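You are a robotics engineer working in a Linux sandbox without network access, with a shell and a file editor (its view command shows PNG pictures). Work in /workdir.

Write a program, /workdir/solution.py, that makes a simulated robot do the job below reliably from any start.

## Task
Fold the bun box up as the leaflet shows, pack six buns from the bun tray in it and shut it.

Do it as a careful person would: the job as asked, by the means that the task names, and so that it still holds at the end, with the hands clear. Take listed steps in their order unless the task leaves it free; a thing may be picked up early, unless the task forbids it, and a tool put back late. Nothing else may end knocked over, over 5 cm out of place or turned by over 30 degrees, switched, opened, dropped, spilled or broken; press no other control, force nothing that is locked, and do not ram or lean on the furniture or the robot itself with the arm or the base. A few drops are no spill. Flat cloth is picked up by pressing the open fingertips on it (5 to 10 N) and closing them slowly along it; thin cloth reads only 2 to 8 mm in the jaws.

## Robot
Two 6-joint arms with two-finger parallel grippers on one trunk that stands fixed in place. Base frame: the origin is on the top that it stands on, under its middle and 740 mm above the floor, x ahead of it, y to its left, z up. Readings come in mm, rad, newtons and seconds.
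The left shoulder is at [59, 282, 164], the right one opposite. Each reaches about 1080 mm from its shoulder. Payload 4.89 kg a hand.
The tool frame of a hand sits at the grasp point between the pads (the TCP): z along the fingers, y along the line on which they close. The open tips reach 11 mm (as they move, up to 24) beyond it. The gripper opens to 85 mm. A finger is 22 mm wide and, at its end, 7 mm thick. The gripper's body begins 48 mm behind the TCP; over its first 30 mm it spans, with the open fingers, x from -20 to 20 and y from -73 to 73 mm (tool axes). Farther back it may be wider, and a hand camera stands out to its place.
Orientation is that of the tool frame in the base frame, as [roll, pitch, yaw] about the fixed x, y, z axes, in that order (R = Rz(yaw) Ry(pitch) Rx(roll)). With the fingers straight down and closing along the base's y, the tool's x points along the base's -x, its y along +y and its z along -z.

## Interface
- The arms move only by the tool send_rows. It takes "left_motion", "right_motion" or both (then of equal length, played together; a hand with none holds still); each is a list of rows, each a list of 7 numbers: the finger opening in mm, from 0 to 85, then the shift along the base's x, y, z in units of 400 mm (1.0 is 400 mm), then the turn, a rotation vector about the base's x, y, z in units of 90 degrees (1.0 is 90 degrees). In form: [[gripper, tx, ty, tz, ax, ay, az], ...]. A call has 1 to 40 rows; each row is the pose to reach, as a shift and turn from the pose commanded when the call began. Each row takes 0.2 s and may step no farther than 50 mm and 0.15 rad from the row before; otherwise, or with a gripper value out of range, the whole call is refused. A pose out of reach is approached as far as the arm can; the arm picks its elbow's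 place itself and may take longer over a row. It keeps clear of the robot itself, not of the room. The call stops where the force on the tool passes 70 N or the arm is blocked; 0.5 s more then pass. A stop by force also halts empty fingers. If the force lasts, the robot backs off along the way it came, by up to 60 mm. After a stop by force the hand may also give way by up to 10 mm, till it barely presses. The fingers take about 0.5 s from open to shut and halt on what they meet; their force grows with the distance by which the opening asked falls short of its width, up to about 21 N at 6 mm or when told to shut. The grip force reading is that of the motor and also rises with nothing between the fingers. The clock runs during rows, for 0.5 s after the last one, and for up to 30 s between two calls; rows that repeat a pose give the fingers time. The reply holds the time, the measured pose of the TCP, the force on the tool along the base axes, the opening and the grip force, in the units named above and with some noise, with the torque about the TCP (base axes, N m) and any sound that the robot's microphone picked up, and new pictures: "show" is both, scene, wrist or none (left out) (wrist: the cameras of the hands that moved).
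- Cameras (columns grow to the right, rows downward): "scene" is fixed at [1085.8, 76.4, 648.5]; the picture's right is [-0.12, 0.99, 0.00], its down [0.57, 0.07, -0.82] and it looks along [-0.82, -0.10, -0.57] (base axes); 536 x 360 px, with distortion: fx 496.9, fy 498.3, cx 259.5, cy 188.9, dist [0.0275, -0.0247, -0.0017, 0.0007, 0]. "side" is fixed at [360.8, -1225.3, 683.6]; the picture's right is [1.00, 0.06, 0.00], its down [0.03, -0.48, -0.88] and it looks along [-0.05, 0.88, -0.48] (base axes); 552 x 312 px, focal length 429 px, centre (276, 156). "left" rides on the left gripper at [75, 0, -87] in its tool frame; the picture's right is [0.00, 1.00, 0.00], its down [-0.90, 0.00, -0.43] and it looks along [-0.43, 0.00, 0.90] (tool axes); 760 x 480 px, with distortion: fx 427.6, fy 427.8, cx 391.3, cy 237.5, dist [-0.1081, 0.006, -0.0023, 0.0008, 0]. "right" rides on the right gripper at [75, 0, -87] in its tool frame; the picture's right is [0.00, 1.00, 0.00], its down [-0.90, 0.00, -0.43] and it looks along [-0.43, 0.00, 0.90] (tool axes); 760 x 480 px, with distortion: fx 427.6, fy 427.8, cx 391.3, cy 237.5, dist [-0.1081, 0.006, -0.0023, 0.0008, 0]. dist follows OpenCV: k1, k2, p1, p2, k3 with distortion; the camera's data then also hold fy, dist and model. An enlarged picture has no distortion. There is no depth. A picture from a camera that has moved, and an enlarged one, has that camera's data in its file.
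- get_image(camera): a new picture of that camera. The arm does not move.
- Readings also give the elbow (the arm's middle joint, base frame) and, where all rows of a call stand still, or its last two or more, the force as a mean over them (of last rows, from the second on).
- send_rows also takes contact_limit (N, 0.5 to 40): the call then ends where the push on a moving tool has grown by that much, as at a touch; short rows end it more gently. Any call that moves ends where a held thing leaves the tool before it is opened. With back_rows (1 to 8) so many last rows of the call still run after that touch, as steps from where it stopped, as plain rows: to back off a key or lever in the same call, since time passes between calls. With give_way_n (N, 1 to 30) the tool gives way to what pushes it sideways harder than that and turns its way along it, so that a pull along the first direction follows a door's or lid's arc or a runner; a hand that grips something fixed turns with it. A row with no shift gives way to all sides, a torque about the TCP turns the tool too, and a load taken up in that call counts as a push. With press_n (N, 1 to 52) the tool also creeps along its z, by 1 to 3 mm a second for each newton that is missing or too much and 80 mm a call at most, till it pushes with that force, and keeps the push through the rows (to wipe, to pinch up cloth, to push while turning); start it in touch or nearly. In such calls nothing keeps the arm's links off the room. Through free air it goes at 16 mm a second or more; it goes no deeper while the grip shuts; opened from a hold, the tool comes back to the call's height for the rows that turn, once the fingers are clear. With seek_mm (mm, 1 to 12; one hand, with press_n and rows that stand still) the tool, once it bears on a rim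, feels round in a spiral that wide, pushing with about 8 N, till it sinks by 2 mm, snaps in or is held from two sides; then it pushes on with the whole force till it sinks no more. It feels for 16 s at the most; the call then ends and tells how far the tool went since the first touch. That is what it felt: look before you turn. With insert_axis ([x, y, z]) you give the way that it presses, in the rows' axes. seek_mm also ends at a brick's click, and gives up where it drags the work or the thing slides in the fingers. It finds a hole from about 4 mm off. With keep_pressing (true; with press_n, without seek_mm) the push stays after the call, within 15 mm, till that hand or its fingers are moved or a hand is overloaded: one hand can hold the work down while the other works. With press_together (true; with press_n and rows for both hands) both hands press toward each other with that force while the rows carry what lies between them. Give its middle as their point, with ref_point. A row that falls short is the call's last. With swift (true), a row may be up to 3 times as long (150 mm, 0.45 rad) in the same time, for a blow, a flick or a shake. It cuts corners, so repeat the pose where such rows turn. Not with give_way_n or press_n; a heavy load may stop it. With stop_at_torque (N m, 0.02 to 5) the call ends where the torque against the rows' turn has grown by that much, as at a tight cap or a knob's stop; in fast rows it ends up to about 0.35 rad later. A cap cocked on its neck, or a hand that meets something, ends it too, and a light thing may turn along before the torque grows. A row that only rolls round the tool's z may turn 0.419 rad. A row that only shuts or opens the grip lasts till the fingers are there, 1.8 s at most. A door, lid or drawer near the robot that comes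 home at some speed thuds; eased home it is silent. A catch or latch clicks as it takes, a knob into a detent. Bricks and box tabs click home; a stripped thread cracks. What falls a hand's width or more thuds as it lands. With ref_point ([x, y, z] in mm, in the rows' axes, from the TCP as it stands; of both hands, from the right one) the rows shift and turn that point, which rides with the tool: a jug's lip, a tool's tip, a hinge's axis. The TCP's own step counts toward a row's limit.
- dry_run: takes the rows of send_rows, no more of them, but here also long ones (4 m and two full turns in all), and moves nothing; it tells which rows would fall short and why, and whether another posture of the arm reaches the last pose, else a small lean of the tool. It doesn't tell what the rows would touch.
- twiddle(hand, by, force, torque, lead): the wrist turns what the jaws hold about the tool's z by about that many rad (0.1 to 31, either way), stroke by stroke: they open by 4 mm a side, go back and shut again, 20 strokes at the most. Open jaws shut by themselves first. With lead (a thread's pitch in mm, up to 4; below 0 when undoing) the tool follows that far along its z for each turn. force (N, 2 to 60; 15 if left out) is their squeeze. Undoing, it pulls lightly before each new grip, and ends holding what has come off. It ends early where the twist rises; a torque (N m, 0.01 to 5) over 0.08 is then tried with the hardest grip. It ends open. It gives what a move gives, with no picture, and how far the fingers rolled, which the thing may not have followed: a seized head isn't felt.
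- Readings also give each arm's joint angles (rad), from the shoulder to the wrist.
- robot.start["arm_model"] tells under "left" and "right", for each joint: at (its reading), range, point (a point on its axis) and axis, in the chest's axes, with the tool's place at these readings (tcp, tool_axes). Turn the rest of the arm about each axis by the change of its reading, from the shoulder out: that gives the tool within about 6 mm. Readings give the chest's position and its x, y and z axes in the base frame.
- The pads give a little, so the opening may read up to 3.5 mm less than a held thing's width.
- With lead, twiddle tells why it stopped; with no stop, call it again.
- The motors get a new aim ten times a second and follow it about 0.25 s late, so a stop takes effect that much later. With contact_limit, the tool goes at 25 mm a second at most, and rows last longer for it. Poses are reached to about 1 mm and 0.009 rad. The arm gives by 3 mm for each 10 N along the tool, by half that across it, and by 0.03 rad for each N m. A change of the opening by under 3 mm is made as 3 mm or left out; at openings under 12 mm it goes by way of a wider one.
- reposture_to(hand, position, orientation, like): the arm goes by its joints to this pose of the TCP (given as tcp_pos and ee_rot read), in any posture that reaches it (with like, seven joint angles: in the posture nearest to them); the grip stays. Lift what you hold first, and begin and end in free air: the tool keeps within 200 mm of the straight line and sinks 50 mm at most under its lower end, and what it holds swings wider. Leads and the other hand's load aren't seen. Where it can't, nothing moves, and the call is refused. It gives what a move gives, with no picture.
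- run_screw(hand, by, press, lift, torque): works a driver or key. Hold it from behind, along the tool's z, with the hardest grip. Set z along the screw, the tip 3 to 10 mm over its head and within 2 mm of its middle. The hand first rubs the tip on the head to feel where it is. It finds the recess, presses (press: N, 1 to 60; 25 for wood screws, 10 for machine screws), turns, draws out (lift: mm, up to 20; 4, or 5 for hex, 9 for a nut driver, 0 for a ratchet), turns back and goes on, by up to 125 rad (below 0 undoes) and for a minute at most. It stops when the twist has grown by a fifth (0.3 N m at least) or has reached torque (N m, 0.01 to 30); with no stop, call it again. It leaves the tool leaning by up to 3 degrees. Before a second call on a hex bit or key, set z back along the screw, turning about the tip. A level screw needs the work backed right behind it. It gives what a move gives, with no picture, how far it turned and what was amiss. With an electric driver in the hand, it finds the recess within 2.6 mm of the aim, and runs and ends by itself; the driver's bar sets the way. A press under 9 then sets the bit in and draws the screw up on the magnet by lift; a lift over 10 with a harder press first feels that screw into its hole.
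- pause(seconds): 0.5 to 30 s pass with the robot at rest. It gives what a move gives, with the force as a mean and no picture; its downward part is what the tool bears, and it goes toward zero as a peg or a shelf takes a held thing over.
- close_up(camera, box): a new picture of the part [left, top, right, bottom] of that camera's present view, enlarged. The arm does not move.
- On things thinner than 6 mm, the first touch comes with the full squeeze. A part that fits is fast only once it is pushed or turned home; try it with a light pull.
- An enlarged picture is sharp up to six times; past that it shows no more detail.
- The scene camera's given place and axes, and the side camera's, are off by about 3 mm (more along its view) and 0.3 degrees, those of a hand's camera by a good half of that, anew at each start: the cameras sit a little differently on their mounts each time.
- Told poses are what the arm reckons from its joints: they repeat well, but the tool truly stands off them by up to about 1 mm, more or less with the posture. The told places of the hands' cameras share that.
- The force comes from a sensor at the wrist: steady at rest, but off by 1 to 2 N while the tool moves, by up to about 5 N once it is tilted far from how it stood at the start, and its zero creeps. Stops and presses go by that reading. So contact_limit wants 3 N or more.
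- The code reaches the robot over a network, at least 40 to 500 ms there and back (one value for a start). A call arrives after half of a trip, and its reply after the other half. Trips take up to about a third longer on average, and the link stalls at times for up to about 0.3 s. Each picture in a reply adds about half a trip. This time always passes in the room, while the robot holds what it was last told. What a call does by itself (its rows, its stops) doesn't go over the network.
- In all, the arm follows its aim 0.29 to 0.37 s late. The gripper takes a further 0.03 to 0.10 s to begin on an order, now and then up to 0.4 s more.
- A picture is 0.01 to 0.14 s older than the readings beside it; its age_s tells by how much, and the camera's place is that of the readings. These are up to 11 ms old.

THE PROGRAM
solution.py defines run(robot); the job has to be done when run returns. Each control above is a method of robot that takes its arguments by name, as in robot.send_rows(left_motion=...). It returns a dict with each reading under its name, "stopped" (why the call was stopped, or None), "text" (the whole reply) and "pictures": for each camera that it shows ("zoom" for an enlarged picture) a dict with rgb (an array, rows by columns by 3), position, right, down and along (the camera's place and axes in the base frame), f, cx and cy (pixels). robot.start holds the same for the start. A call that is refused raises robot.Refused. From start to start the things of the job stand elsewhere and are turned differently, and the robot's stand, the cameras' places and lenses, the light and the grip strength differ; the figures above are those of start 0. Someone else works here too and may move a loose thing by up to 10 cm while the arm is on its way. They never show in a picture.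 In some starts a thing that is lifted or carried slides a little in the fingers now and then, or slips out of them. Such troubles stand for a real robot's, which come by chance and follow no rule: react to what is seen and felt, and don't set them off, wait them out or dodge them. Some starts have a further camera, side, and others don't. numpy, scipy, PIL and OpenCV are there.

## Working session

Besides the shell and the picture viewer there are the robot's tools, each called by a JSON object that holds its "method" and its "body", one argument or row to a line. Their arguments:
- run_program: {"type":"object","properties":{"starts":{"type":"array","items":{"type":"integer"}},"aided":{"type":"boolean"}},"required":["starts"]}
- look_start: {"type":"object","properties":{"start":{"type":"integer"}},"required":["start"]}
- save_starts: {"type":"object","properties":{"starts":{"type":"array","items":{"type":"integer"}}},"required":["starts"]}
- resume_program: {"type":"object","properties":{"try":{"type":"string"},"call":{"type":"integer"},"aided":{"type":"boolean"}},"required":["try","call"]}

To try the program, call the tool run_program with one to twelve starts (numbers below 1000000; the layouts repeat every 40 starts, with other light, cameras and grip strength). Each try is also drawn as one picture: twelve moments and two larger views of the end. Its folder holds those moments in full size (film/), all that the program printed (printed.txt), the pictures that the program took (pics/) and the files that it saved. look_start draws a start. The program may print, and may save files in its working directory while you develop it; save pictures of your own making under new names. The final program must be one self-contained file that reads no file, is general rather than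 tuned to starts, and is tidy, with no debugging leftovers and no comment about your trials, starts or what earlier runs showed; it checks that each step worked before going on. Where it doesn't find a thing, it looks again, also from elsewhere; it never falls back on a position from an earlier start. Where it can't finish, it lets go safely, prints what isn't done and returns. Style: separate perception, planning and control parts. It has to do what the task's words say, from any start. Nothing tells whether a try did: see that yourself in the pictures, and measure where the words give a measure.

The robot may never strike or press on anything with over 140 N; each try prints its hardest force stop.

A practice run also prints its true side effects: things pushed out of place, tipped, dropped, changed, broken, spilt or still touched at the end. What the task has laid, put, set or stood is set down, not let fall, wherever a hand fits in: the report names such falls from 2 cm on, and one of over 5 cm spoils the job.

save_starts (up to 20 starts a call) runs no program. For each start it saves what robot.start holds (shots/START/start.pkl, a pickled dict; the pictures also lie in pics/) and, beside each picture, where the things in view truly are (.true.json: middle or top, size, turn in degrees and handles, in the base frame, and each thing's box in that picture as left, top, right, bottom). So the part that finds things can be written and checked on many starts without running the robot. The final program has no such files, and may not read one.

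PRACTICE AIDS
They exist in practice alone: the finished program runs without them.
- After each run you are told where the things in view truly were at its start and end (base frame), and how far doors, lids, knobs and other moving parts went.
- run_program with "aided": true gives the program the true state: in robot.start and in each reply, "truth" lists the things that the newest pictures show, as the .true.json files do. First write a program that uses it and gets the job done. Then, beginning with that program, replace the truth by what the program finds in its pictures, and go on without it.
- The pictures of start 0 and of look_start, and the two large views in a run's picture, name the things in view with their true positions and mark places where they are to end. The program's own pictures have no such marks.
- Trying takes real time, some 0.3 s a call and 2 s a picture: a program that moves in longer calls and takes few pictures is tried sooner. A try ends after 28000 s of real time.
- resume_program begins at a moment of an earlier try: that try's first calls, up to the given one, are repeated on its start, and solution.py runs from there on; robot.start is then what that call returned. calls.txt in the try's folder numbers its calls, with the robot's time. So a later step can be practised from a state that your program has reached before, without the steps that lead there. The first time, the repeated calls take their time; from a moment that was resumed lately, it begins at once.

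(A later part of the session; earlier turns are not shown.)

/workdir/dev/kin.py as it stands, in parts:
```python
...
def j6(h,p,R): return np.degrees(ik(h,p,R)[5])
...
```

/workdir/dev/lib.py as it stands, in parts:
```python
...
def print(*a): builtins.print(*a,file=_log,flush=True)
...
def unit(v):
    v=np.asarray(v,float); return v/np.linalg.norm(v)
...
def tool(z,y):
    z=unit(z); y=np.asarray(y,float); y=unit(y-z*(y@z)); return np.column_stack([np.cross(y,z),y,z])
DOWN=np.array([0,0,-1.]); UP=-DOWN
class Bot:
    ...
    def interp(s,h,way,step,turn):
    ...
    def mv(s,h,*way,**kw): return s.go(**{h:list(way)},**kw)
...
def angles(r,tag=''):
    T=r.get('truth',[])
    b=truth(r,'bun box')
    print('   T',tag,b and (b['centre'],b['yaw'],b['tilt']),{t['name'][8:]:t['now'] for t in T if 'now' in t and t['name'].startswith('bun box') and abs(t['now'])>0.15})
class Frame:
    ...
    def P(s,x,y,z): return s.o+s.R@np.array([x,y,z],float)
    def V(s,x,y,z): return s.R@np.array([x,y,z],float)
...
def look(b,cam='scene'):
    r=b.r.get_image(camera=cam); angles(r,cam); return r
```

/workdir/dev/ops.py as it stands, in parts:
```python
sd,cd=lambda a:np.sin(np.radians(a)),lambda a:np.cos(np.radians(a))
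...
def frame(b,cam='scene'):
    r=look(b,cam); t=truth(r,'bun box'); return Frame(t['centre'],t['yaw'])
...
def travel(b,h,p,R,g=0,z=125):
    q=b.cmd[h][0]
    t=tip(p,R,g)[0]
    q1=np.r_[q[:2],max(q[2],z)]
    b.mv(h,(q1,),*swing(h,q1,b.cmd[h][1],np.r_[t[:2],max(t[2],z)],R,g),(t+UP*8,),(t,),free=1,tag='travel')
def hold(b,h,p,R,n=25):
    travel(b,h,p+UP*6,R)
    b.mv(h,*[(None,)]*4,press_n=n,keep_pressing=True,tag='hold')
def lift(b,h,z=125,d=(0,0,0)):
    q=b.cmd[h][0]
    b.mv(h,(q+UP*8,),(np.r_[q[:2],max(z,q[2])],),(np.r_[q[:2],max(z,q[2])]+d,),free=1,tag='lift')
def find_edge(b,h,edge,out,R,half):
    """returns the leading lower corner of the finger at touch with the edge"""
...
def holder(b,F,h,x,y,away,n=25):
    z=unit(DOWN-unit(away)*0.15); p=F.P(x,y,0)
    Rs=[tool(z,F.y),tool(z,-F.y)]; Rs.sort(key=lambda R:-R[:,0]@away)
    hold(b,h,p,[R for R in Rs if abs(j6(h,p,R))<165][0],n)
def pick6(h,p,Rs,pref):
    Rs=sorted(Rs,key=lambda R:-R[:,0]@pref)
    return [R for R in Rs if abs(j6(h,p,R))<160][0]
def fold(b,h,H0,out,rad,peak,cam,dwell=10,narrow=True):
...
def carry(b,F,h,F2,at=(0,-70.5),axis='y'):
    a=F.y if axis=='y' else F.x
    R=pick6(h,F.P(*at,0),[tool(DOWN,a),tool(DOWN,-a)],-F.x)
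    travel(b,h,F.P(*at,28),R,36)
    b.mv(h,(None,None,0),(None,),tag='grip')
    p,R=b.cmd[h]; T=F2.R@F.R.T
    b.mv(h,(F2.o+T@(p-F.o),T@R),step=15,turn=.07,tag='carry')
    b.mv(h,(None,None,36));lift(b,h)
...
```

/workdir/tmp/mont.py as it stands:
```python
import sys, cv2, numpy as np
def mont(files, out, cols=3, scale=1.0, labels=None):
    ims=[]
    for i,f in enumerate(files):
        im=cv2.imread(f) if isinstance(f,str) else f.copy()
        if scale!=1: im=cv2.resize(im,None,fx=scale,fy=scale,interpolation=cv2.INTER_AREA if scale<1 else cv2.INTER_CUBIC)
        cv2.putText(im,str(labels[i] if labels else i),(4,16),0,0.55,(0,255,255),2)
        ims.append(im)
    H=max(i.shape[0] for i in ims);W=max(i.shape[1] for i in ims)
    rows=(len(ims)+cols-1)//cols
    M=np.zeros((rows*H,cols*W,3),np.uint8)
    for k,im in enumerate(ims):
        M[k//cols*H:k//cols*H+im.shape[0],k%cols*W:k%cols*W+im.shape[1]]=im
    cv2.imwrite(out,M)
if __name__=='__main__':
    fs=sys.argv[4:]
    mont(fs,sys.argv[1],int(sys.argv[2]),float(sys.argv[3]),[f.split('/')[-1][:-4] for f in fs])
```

View /workdir/start0/pics/000_scene.png

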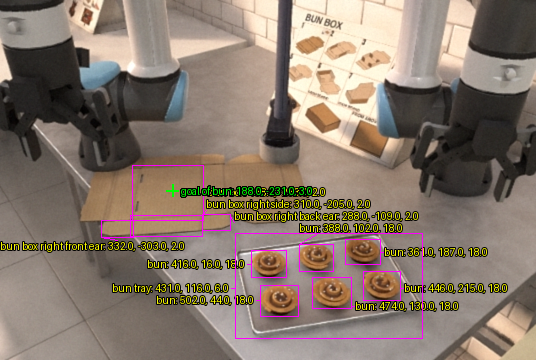

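View /workdir/tmp/lay0.png

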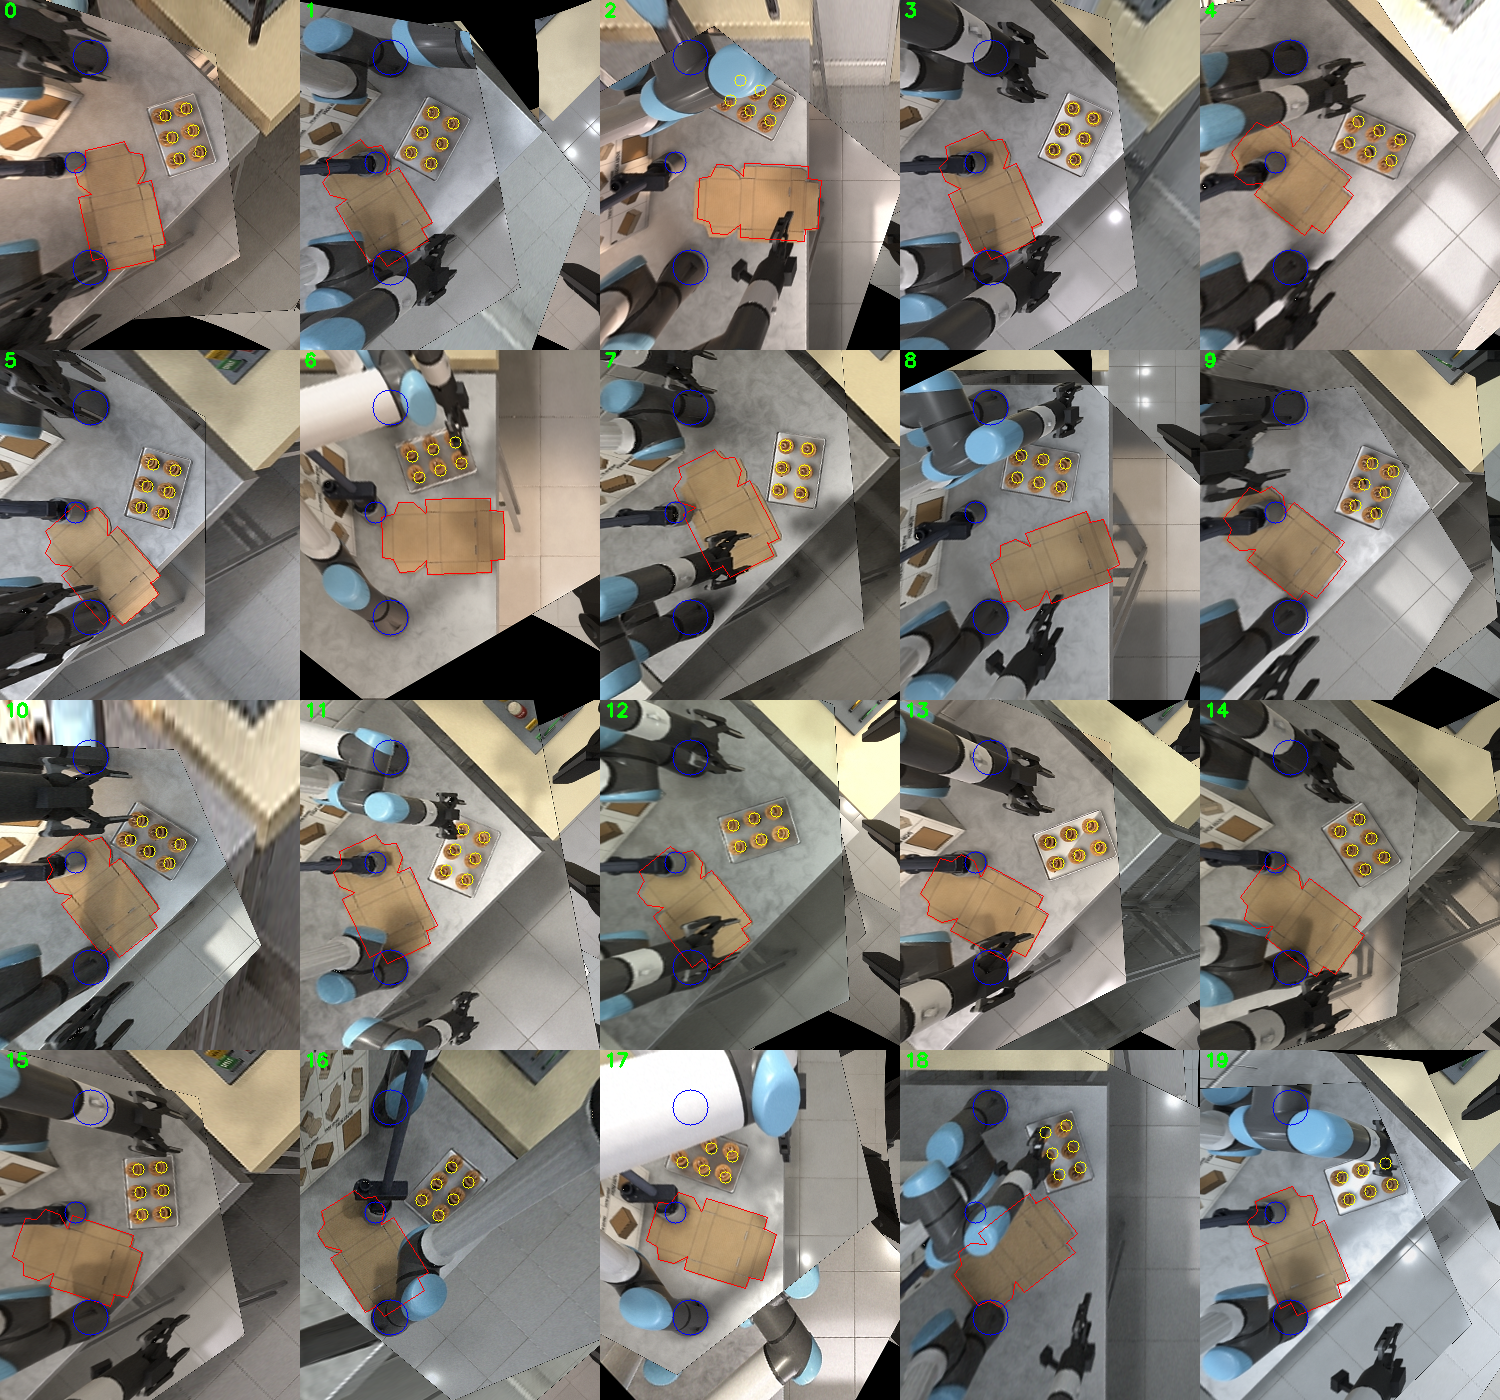

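View /workdir/tmp/lay1.png

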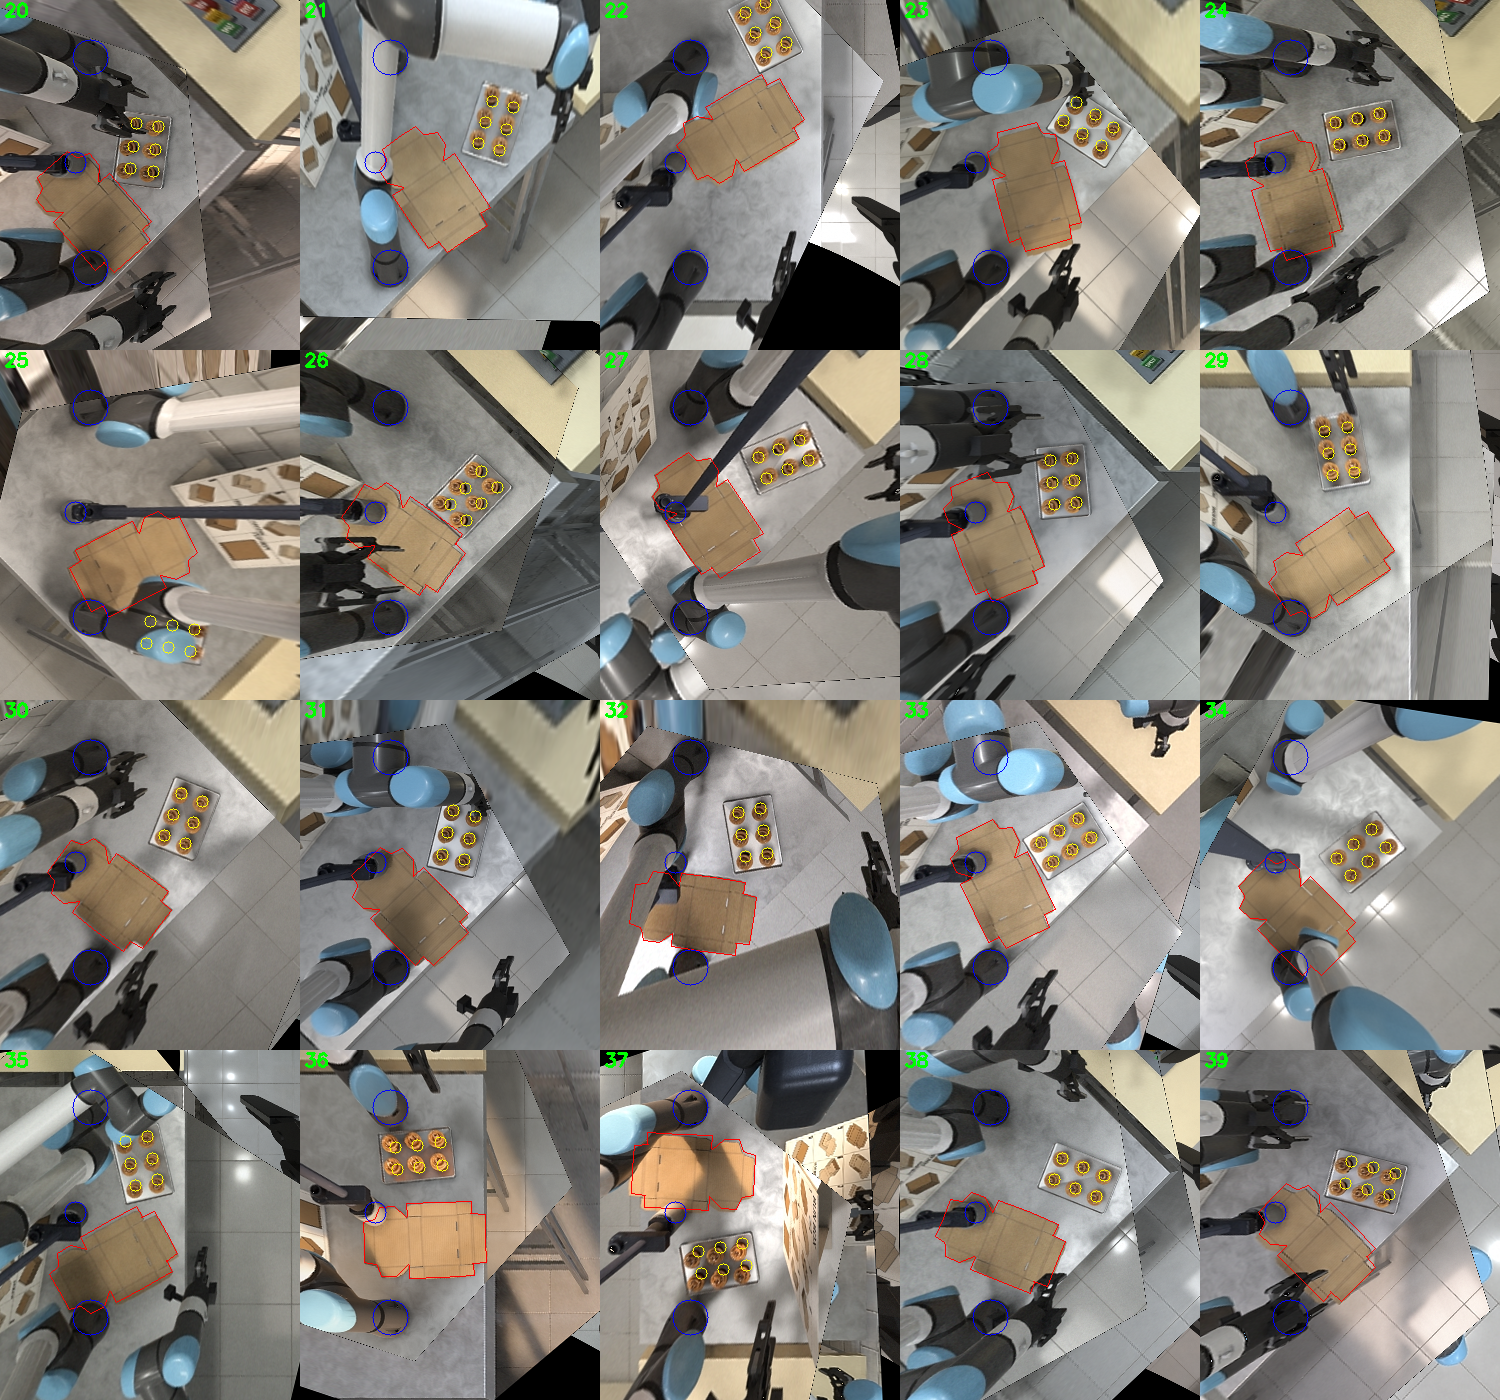

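```bash
cd /workdir && grep -n "" runs/027_start6/calls.txt | tail -32 | cut -c1-150
```

```text
130:130 376.3 s send_rows
131:131 376.4 s get_image
132:132 379.1 s send_rows
133:133 380.5 s send_rows
134:134 382.4 s send_rows
135:135 388.7 s send_rows
136:136 399.3 s pause
137:137 401.6 s send_rows
138:138 402.9 s send_rows
139:139 403.0 s get_image
140:140 405.1 s send_rows
141:141 406.5 s send_rows
142:142 408.2 s send_rows
143:143 414.5 s send_rows
144:144 425.1 s pause
145:145 427.4 s send_rows
146:146 428.7 s send_rows
147:147 428.8 s get_image
148:148 430.3 s send_rows
149:149 432.9 s send_rows
150:150 434.4 s send_rows
151:151 434.4 s get_image
152:152 436.4 s send_rows
153:153 437.4 s send_rows
154:154 439.8 s send_rows
155:155 443.9 s send_rows
156:156 447.4 s send_rows
157:157 458.0 s pause
158:158 461.3 s send_rows
159:159 462.8 s send_rows
160:160 464.5 s send_rows
161:161 464.6 s get_image
```

```bash
cd /workdir && cat > dev/e13.py <<'EOF'
def holder2(b,F,h,x,y,away,tilt,n=25):
    away=unit(away); z=unit(DOWN-away*np.tan(tilt)); p=F.P(x,y,0)
    R=tool(z,np.cross(z,away)); print('j6',j6(h,p,R), R[:,0]@away)
    hold(b,h,p,R,n)
def run(robot):
    b=Bot(robot)
    F=frame(b)
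    lift(b,'right',d=F.V(-100,-100,0)); lift(b,'left')
    carry(b,F,'left',Frame([420,-80],86)); F=frame(b)
    holder2(b,F,'left',8,158,F.V(.3,-1,0),.35)
    F=frame(b)
    fold(b,'right',F.P(-12,263,0),F.y,42,150,F.y,narrow=True); F=frame(b)
    look(b,'right')
    lift(b,'left')
    holder(b,F,'left',10,-25,F.V(.3,-1,0)); F=frame(b)
EOF
./mk dev/lib.py dev/kin.py dev/ops.py dev/e13.py
```

```text
(no output)
```

{"method": "resume_program", "body": {
  "try": "027_start6",
  "call": 147,
  "aided": true
}}

```text
start 6: the program ran to its end; ended at 489 s after 27 calls; force stops 0; side effects: bun box is still touched; bun box roll is still touched; picture: runs/028_start6/film.png
truly, at the start (base frame, mm): bun box middle [335.0, -95.0, 2.0], turned 91.0 degrees; bun middle [320.0, 281.0, 18.0], turned -164.0 degrees; bun box inside top [334.0, -95.0, 3.0], turned 91.0 degrees; bun middle [261.0, 168.0, 18.0], turned 129.0 degrees; bun middle [148.0, 226.0, 18.0], turned -72.0 degrees; bun middle [234.0, 254.0, 18.0], turned 62.0 degrees; bun middle [347.0, 195.0, 18.0], turned -97.0 degrees; bun middle [176.0, 140.0, 18.0], turned -5.0 degrees; bun box right front ear middle [433.0, 32.0, 2.0], turned to -0.0 degrees (shut 90.0, open 0.0); bun box wall top middle [464.0, -92.0, 2.0], turned to -0.0 degrees (shut 90.0, open 0.0); bun box inner wall middle [492.0, -92.0, 2.0], turned to -0.0 degrees (shut 90.0, open 0.0); bun box front wall middle [435.0, -93.0, 2.0], turned to -0.0 degrees (shut 90.0, open 0.0); bun box right side middle [333.0, 29.0, 2.0], turned to 0.0 degrees (shut 90.0, open 0.0); bun box left front ear middle [438.0, -217.0, 2.0], turned to -0.0 degrees (shut 90.0, open 0.0); bun box right back ear middle [233.0,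 27.0, 2.0], turned to 0.0 degrees (shut 90.0, open 0.0); bun box back wall middle [236.0, -97.0, 2.0], turned to -0.0 degrees (shut 90.0, open 0.0)
truly, at the end (base frame, mm): bun box middle [419.0, -79.0, 4.0], turned 86.0 degrees; bun middle [320.0, 281.0, 18.0], turned -164.0 degrees; bun box inside top [417.0, -79.0, 5.0], turned 86.0 degrees; bun middle [261.0, 168.0, 18.0], turned 129.0 degrees; bun middle [148.0, 226.0, 18.0], turned -72.0 degrees; bun middle [234.0, 254.0, 18.0], turned 62.0 degrees; bun middle [347.0, 195.0, 18.0], turned -97.0 degrees; bun middle [176.0, 140.0, 18.0], turned -5.0 degrees; bun box inner wall middle [487.0, -84.0, 28.0], turned to 94.5 degrees (shut 90.0, open 0.0); bun box front wall middle [494.0, -84.0, 27.0], turned to 89.4 degrees (shut 90.0, open 0.0); bun box wall top middle [492.0, -84.0, 53.0], turned to 84.7 degrees (shut 90.0, open 0.0); bun box right side middle [427.0, 20.0, 29.0], turned to 90.2 degrees (shut 90.0, open 0.0); bun box lid flap middle [156.0, -60.0, 26.0], turned to 88.3 degrees (shut 90.0, open 0.0); bun box left side middle [413.0, -177.0, 30.0], turned to 90.6 degrees (shut 90.0, open 0.0); bun box right back ear middle [352.0, -4.0, 31.0], turned to 86.4 degrees (shut 90.0, open 0.0); bun box left back ear middle [342.0, -144.0, 31.0], turned to 84.7 degrees (shut 90.0, open 0.0)
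truly, parts that move: bun box right front ear turns from 90 (shut) to 0 (open) degrees: -0 at the start, -0 to -0 on the way, -0 at the end; bun box wall top turns from 90 (shut) to 0 (open) degrees: -0 at the start, -0 to 84.7 on the way, 84.7 at the end; bun box inner wall turns from 90 (shut) to 0 (open) degrees: -0 at the start, -0 to 95.8 on the way, 94.5 at the end; bun box front wall turns from 90 (shut) to 0 (open) degrees: -0 at the start, -0 to 89.8 on the way, 89.4 at the end; bun box right side turns from 90 (shut) to 0 (open) degrees: 0 at the start, 0 to 90.2 on the way, 90.2 at the end; bun box left front ear turns from 90 (shut) to 0 (open) degrees: -0 at the start, -0 to -0 on the way, -0 at the end; bun box right back ear turns from 90 (shut) to 0 (open) degrees: 0 at the start, 0 to 86.5 on the way, 86.4 at the end; bun box back wall turns from 90 (shut) to 0 (open) degrees: -0 at the start, -0.1 to -0 on the way, -0 at the end
```

```bash
cd /workdir && cut -c1-250 runs/028_start6/log.txt; tail -5 runs/028_start6/calls.txt
```

```text
   T scene ([406.0, -59.0, 2.0], 86.0, 0) {'right lid wing': 92.4, 'right back ear': 86.5, 'left lid wing': 93.0, 'lid flap': 0.4, 'left back ear': 84.8, 'right side': 90.2}
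[431|193] lift r p[ 287.4 -247.5  124.8] err [-0.2  0.3 -0.2] 0.2deg F[0.0, 0.4, -0.2] O[-1.3, 3.7, 25.6] gap 0.0/27.6  
[432|197] lift l p[240.7   4.3 116.1] err [-1.3 -0.1 -8.9] 0.4deg F[-0.5, 0.5, 0.3] O[-0.3, 0.3, -0.2] gap 0.0/23.7  
[440|209] travel l p[476.3 -63.7  52.6] err [-0.   0.2  0.6] 0.3deg F[0.4, -0.3, 0.7] O[0.1, 0.3, -0.4] gap 35.9/0.1  
[441|213] grip l p[476.3 -63.7  52.3] err [ 0.   0.  -0.3] 0.2deg F[0.1, 0.2, 0.7] O[0.0, 0.3, -0.2] gap 9.7/33.8  
[442|216] carry l p[489.5 -84.6  52.6] err [-0.8  0.1  0. ] 0.2deg F[-0.7, 0.8, 1.1] O[0.2, 0.3, -0.4] gap 9.7/33.5  
[443|218]  l p[489.5 -84.5  52.5] err [-0.8  0.2 -0.1] 0.2deg F[-0.8, 0.5, 0.5] O[0.0, 0.4, -0.3] gap 36.5/0.1  
[445|220] lift l p[490.5 -84.4 124.5] err [ 0.2  0.3 -0.5] 0.1deg F[-0.4, 0.1, 0.4] O[0.0, 0.2, -0.4] gap 36.5/0.1  
   T scene ([419.0, -79.0, 2.0], 86.0, 0) {'wall top': 84.3, 'inner wall': 94.8, 'front wall': 89.5, 'left back ear': 84.7, 'left lid wing': 93.0, 'left side': 90.7, 'right side': 90.2, 'right back ear': 86.4}
j6 -124.70264305590021 0.939372712847379
[454|238] travel l p[269.8 -58.5  28.9] err [-0.2 -0.3  0.4] 0.4deg F[-1.2, 0.2, 3.6] O[0.0, 0.2, -0.3] gap 0.0/23.6  
[455|242] hold l p[269.5 -58.5  28.5] err [-0.3  0.  -0.4] 0.4deg F[-0.8, 6.1, 26.6] O[-0.3, 0.4, -0.4] gap 0.0/23.7  
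   T scene ([419.0, -79.0, 2.0], 86.0, 0) {'right lid wing': 92.4, 'right back ear': 86.4, 'left back ear': 84.7, 'left lid wing': 93.0, 'lid flap': 0.4, 'left side': 90.7}
[459|253] travel r p[ 95.6 -68.6  27.9] err [-0.3 -0.2 -0.1] 0.2deg F[0.1, 0.3, -0.5] O[-1.0, 5.6, 26.7] gap 0.0/27.5  
[460|256] table r p[ 95.8 -68.5  24.4] err [-0.1 -0.1  2.9] 0.2deg F[0.1, 0.0, -0.2] O[-1.0, 6.4, 26.4] gap 0.0/27.7 stopped in row 3 (right hand): the force on the tool changed by as much as was asked; the  
[462|260] edge r p[102.8 -69.3  24.4] err [-9.   0.3  0. ] 0.2deg F[-0.4, -0.1, -0.7] O[-0.8, 6.1, 26.4] gap 0.0/27.3 stopped in row 6 (right hand): the force on the tool changed by as much as was asked; the  
   edge found 0.1063904874744594 0.3999999999999986
[468|278] arc r p[177.2 -74.1  46.3] err [-0.1  0.4  0.2] 0.2deg F[-1.1, 0.6, 1.8] O[0.4, 4.7, 26.1] gap 0.0/24.0  
   T  ([420.0, -79.0, 2.0], 86.0, 0) {'lid flap': 148.3, 'left lid wing': 92.9, 'right lid wing': 92.4, 'right back ear': 86.4, 'left back ear': 84.7, 'right side': 90.2}
[481|306]  r p[151.8 -72.4  76.9] err [-0.6  0.4 -0.2] 0.2deg F[-0.2, 0.0, -0.8] O[0.2, 4.3, 26.0] gap 0.0/27.1  
[483|308] lift r p[151.7 -72.7 125.2] err [-0.7  0.1  0.2] 0.2deg F[-0.1, 0.6, -0.9] O[-0.1, 4.2, 26.3] gap 0.0/26.7  
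   T scene ([420.0, -79.0, 2.0], 86.0, 0) {'right lid wing': 92.4, 'right back ear': 86.4, 'lid flap': 88.3, 'left back ear': 84.7, 'left lid wing': 92.9, 'right side': 90.2}
   T right ([420.0, -79.0, 2.0], 86.0, 0) {'right lid wing': 92.4, 'right back ear': 86.4, 'lid flap': 88.3, 'left back ear': 84.7, 'left lid wing': 92.9, 'right side': 90.2}
[484|313] lift l p[266.8 -58.7 116.1] err [-2.7 -0.2 -8.9] 0.3deg F[-1.0, 0.9, 1.2] O[0.2, 0.4, -0.9] gap 0.0/27.2  
[488|319] travel l p[449.4 -70.4  31.1] err [ 0.3 -0.4  1.4] 0.5deg F[-1.3, -0.2, 4.0] O[0.2, 0.4, -0.8] gap 0.0/27.7  
[489|322] hold l p[449.4 -70.9  28.1] err [ 0.  -0.5 -3. ] 1.4deg F[-3.1, 5.5, 23.3] O[-0.1, 0.5, -0.8] gap 0.0/24.2  
   T scene ([419.0, -79.0, 4.0], 86.0, 2) {'inner wall': 94.5, 'front wall': 89.4, 'wall top': 84.7, 'right side': 90.2, 'lid flap': 88.3, 'left side': 90.6, 'right back ear': 86.4, 'left back ear': 84.7}
170 482.7 s get_image
171 484.3 s send_rows
172 487.8 s send_rows
173 489.3 s send_rows
174 489.3 s get_image
```

View /workdir/runs/028_start6/film.png

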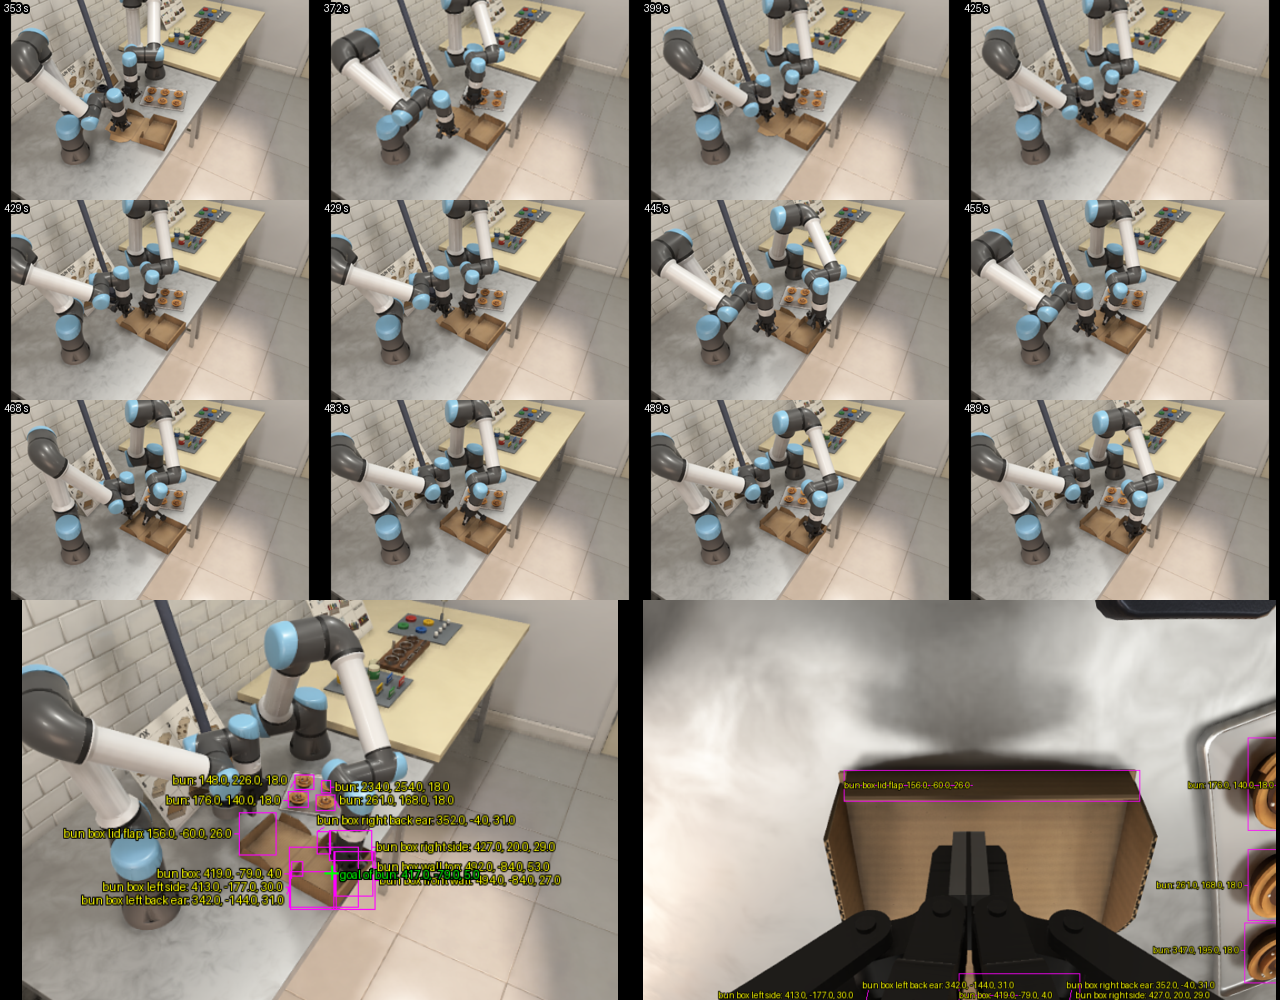

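```bash
cd /workdir
cat > dev/e14.py <<'EOF'
def run(robot):
    b=Bot(robot)
    F=frame(b); h='right'
    R=pick6('left',F.P(0,-70,0),[tool(DOWN,F.y),tool(DOWN,-F.y)],F.x)
    travel(b,'left',F.P(10,-70.5,28),R,36)
    b.mv('left',(None,None,0),(None,),tag='grip')
    F=frame(b); x=-10
    R=pick6(h,F.P(x,263,0),[tool(DOWN,F.x),tool(DOWN,-F.x)],F.y)
    c,o=find_edge(b,h,F.P(x,264.5,0),F.y,R,11)
    H=F.P(x,74,1.3); rad=(c-H)@F.y; print('rad',rad)
    def pt(a,r): return H+r*(F.y*cd(a)+UP*sd(a))-UP*np.interp(a,[0,10,35],[1.3,1.3,15])-o
    b.mv(h,(pt(0,rad-2),),(None,),*[(pt(a,rad-2),) for a in np.r_[1,2,np.linspace(4,45,12)]],(None,),step=15,tag='b45',show='scene');angles(b.last)
    for a0,a1 in((49,90),(92,100),(102,108)):
        b.mv(h,*[(pt(a,rad-2),) for a in np.linspace(a0,a1,int((a1-a0)/4)+2)],(None,),step=15,tag=f'b{a1}',show='scene');angles(b.last); look(b,'side')
    b.r.pause(seconds=10)
    b.mv(h,*[(pt(a,rad-2),) for a in np.linspace(104,40,14)],(pt(40,rad+15),),step=20,tag='rel',show='scene');angles(b.last); look(b,'side')
EOF
./mk dev/lib.py dev/kin.py dev/ops.py dev/e14.py
```

```text
(no output)
```

{"method": "resume_program", "body": {
  "try": "028_start6",
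  "call": 171,
  "aided": true
}}

```text
start 6: the program ran to its end; ended at 519 s after 17 calls; force stops 0; side effects: bun box front is still touched; bun box inner is still touched; picture: runs/029_start6/film.png
truly, at the start (base frame, mm): bun box middle [335.0, -95.0, 2.0], turned 91.0 degrees; bun middle [320.0, 281.0, 18.0], turned -164.0 degrees; bun box inside top [334.0, -95.0, 3.0], turned 91.0 degrees; bun middle [261.0, 168.0, 18.0], turned 129.0 degrees; bun middle [148.0, 226.0, 18.0], turned -72.0 degrees; bun middle [234.0, 254.0, 18.0], turned 62.0 degrees; bun middle [347.0, 195.0, 18.0], turned -97.0 degrees; bun middle [176.0, 140.0, 18.0], turned -5.0 degrees; bun box right front ear middle [433.0, 32.0, 2.0], turned to -0.0 degrees (shut 90.0, open 0.0); bun box wall top middle [464.0, -92.0, 2.0], turned to -0.0 degrees (shut 90.0, open 0.0); bun box inner wall middle [492.0, -92.0, 2.0], turned to -0.0 degrees (shut 90.0, open 0.0); bun box front wall middle [435.0, -93.0, 2.0], turned to -0.0 degrees (shut 90.0, open 0.0); bun box right side middle [333.0, 29.0, 2.0], turned to 0.0 degrees (shut 90.0, open 0.0); bun box left front ear middle [438.0, -217.0, 2.0], turned to -0.0 degrees (shut 90.0, open 0.0); bun box right back ear middle [233.0, 27.0, 2.0], turned to 0.0 degrees (shut 90.0, open 0.0); bun box back wall middle [236.0, -97.0, 2.0], turned to -0.0 degrees (shut 90.0, open 0.0)
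truly, at the end (base frame, mm): bun box middle [419.0, -79.0, 2.0], turned 86.0 degrees; bun middle [320.0, 281.0, 18.0], turned -164.0 degrees; bun box inside top [418.0, -78.0, 3.0], turned 86.0 degrees; bun middle [261.0, 168.0, 18.0], turned 129.0 degrees; bun middle [148.0, 226.0, 18.0], turned -72.0 degrees; bun middle [234.0, 254.0, 18.0], turned 62.0 degrees; bun middle [347.0, 195.0, 18.0], turned -97.0 degrees; bun middle [176.0, 140.0, 18.0], turned -5.0 degrees; bun box wall top middle [490.0, -84.0, 53.0], turned to 84.7 degrees (shut 90.0, open 0.0); bun box front wall middle [493.0, -84.0, 27.0], turned to 89.6 degrees (shut 90.0, open 0.0); bun box lid flap middle [167.0, -61.0, 59.0], turned to 88.4 degrees (shut 90.0, open 0.0); bun box right side middle [426.0, 20.0, 27.0], turned to 90.2 degrees (shut 90.0, open 0.0); bun box left side middle [412.0, -177.0, 27.0], turned to 90.6 degrees (shut 90.0, open 0.0); bun box lid middle [228.0, -65.0, 20.0], turned to 16.1 degrees (shut 90.0, open 0.0); bun box left lid wing middle [224.0, -158.0, 40.0], turned to 92.9 degrees (shut 90.0, open 0.0); bun box right back ear middle [352.0, -3.0, 27.0], turned to 86.3 degrees (shut 90.0, open 0.0)
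truly, parts that move: bun box right front ear turns from 90 (shut) to 0 (open) degrees: -0 at the start, -0 to -0 on the way, -0 at the end; bun box wall top turns from 90 (shut) to 0 (open) degrees: -0 at the start, -0 to 84.7 on the way, 84.7 at the end; bun box inner wall turns from 90 (shut) to 0 (open) degrees: -0 at the start, -0 to 95.9 on the way, 95.8 at the end; bun box front wall turns from 90 (shut) to 0 (open) degrees: -0 at the start, -0 to 89.8 on the way, 89.6 at the end; bun box right side turns from 90 (shut) to 0 (open) degrees: 0 at the start, 0 to 90.2 on the way, 90.2 at the end; bun box left front ear turns from 90 (shut) to 0 (open) degrees: -0 at the start, -0 to -0 on the way, -0 at the end; bun box right back ear turns from 90 (shut) to 0 (open) degrees: 0 at the start, 0 to 86.5 on the way, 86.3 at the end; bun box back wall turns from 90 (shut) to 0 (open) degrees: -0 at the start, -0.6 to -0 on the way, -0.6 at the end
```

```bash
cd /workdir; cut -c1-250 $(./last)/log.txt; tail -3 $(./last)/calls.txt
```

```text
   T scene ([419.0, -79.0, 2.0], 86.0, 0) {'lid flap': 88.3, 'right back ear': 86.4, 'right lid wing': 92.4, 'left back ear': 84.7, 'left lid wing': 92.9, 'right side': 90.2}
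[488|115] travel l p[489.9 -74.   52.4] err [-0.1 -0.1  0.4] 0.3deg F[0.3, 0.3, 0.7] O[0.1, 0.5, -0.9] gap 35.9/0.1  
[489|117] grip l p[489.8 -73.9  52.5] err [-0.1  0.1  0.1] 0.1deg F[0.0, 0.7, 0.6] O[-0.1, 0.5, -0.9] gap 9.7/33.4  
   T scene ([418.0, -79.0, 2.0], 86.0, 0) {'wall top': 84.6, 'inner wall': 95.9, 'front wall': 89.6, 'lid flap': 88.3, 'right side': 90.2, 'left side': 90.6, 'left lid wing': 92.9}
[491|122] travel r p[135.9 -68.8  27.6] err [ 0.4  0.5 -0.4] 0.2deg F[-0.1, 0.5, -0.6] O[-0.3, -0.6, 1.0] gap 0.0/27.0  
[492|126] table r p[136.1 -69.6  24.3] err [ 0.6 -0.3  2.8] 0.0deg F[-0.2, 0.0, -0.1] O[-0.2, 0.7, 1.1] gap 0.0/27.5 stopped in row 3 (right hand): the force on the tool changed by as much as was asked; the  
[494|131] edge r p[144.2 -70.1  24.4] err [-7.9  0.6  0.1] 0.1deg F[-0.7, 0.6, -0.3] O[0.0, 0.3, 0.9] gap 0.0/27.7 stopped in row 7 (right hand): the force on the tool changed by as much as was asked; the  
   edge found -1.7461304225374161 0.3000000000000007
rad 188.7538695774626
[498|141] b45 r p[200.1 -73.6 142.5] err [-0.7  0.2  0.1] 0.2deg F[-3.2, 0.3, 0.8] O[2.4, 0.4, 0.3] gap 0.0/24.0  
   T  ([420.0, -78.0, 2.0], 86.0, 0) {'wall top': 84.6, 'inner wall': 95.9, 'front wall': 89.8, 'lid flap': 88.8, 'lid': 42.7, 'right side': 90.2, 'left lid wing': 92.9, 'left side': 90.6}
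[502|147] b90 r p[332.2 -83.2 196.8] err [-0.3 -0.2 -0.3] 0.1deg F[-0.2, 0.7, -0.4] O[-0.5, 0.1, 0.5] gap 0.0/27.4  
   T  ([419.0, -79.0, 2.0], 86.0, 0) {'wall top': 84.7, 'inner wall': 95.8, 'front wall': 89.6, 'right side': 90.2, 'left side': 90.6, 'right back ear': 86.4, 'left back ear': 84.7, 'back wall': -0.6}
   T side ([419.0, -79.0, 2.0], 86.0, 0) {'wall top': 84.7, 'inner wall': 95.8, 'front wall': 89.6, 'right side': 90.2, 'left side': 90.6, 'right back ear': 86.4, 'left back ear': 84.7, 'back wall': -0.6, 'left lid wing': 92.9}
[504|151] b100 r p[365.  -84.9 194.2] err [ 0.1  0.4 -0. ] 0.1deg F[-0.4, 0.2, -0.7] O[-0.3, 0.1, 0.5] gap 0.0/27.1  
   T  ([419.0, -79.0, 2.0], 86.0, 0) {'wall top': 84.7, 'inner wall': 95.8, 'front wall': 89.6, 'right side': 90.2, 'left side': 90.6, 'right back ear': 86.4, 'left back ear': 84.7, 'back wall': -0.6, 'left lid wing': 92.9, 'lid': 16.1}
   T side ([419.0, -79.0, 2.0], 86.0, 0) {'wall top': 84.7, 'inner wall': 95.8, 'front wall': 89.6, 'right side': 90.2, 'left side': 90.6, 'right back ear': 86.4, 'left back ear': 84.7, 'back wall': -0.6, 'left lid wing': 92.9, 'lid': 16.1}
[505|154] b108 r p[370.  -85.5 193.2] err [-20.1   1.6   5.3] 0.1deg F[0.1, 0.3, -0.8] O[-0.2, 0.1, 0.6] gap 0.0/26.7  right hand out of reach, approached as far as the arm can: row 2 (row 2: the arm would meet the other arm; short by 11.0 mm and 0.0
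   T  ([419.0, -79.0, 2.0], 86.0, 0) {'wall top': 84.7, 'inner wall': 95.8, 'front wall': 89.6, 'right side': 90.2, 'left side': 90.6, 'right back ear': 86.4, 'left back ear': 84.7, 'back wall': -0.6, 'left lid wing': 92.9, 'lid': 16.1}
   T side ([419.0, -79.0, 2.0], 86.0, 0) {'wall top': 84.7, 'inner wall': 95.8, 'front wall': 89.6, 'right side': 90.2, 'left side': 90.6, 'right back ear': 86.4, 'left back ear': 84.7, 'back wall': -0.6, 'left lid wing': 92.9, 'lid': 16.1}
[519|180] rel r p[155.9 -70.8 146.8] err [-20.9   1.4   5.5] 0.1deg F[0.1, 0.5, -0.5] O[-0.2, 0.0, 0.6] gap 0.0/27.4  
   T  ([419.0, -79.0, 2.0], 86.0, 0) {'wall top': 84.7, 'inner wall': 95.8, 'front wall': 89.6, 'lid flap': 88.4, 'right side': 90.2, 'left side': 90.6, 'lid': 16.1, 'left lid wing': 92.9, 'right back ear': 86.3}
   T side ([419.0, -79.0, 2.0], 86.0, 0) {'wall top': 84.7, 'inner wall': 95.8, 'front wall': 89.6, 'lid flap': 88.4, 'right side': 90.2, 'left side': 90.6, 'lid': 16.1, 'left lid wing': 92.9, 'right back ear': 86.3}
186 515.4 s pause
187 519.1 s send_rows
188 519.2 s get_image
```

```bash
cd /workdir && ls runs/029_start6/pics/*.png runs/029_start6/film; python3 tmp/mont.py tmp/m.png 3 1.0 $(ls runs/029_start6/pics/*scene.png | head -6) $(ls runs/029_start6/film/* | sed -n '9,12p')
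```

```text
runs/029_start6/pics/216_scene.png
runs/029_start6/pics/219_scene.png
runs/029_start6/pics/223_scene.png
runs/029_start6/pics/224_scene.png
runs/029_start6/pics/225_side.png
runs/029_start6/pics/226_scene.png
runs/029_start6/pics/227_side.png
runs/029_start6/pics/228_scene.png
runs/029_start6/pics/229_side.png
runs/029_start6/pics/231_scene.png
runs/029_start6/pics/232_side.png

runs/029_start6/film:
00_429s.png
01_453s.png
02_479s.png
03_484s.png
04_489s.png
05_498s.png
06_498s.png
07_502s.png
08_504s.png
09_505s.png
10_519s.png
11_519s.png
```

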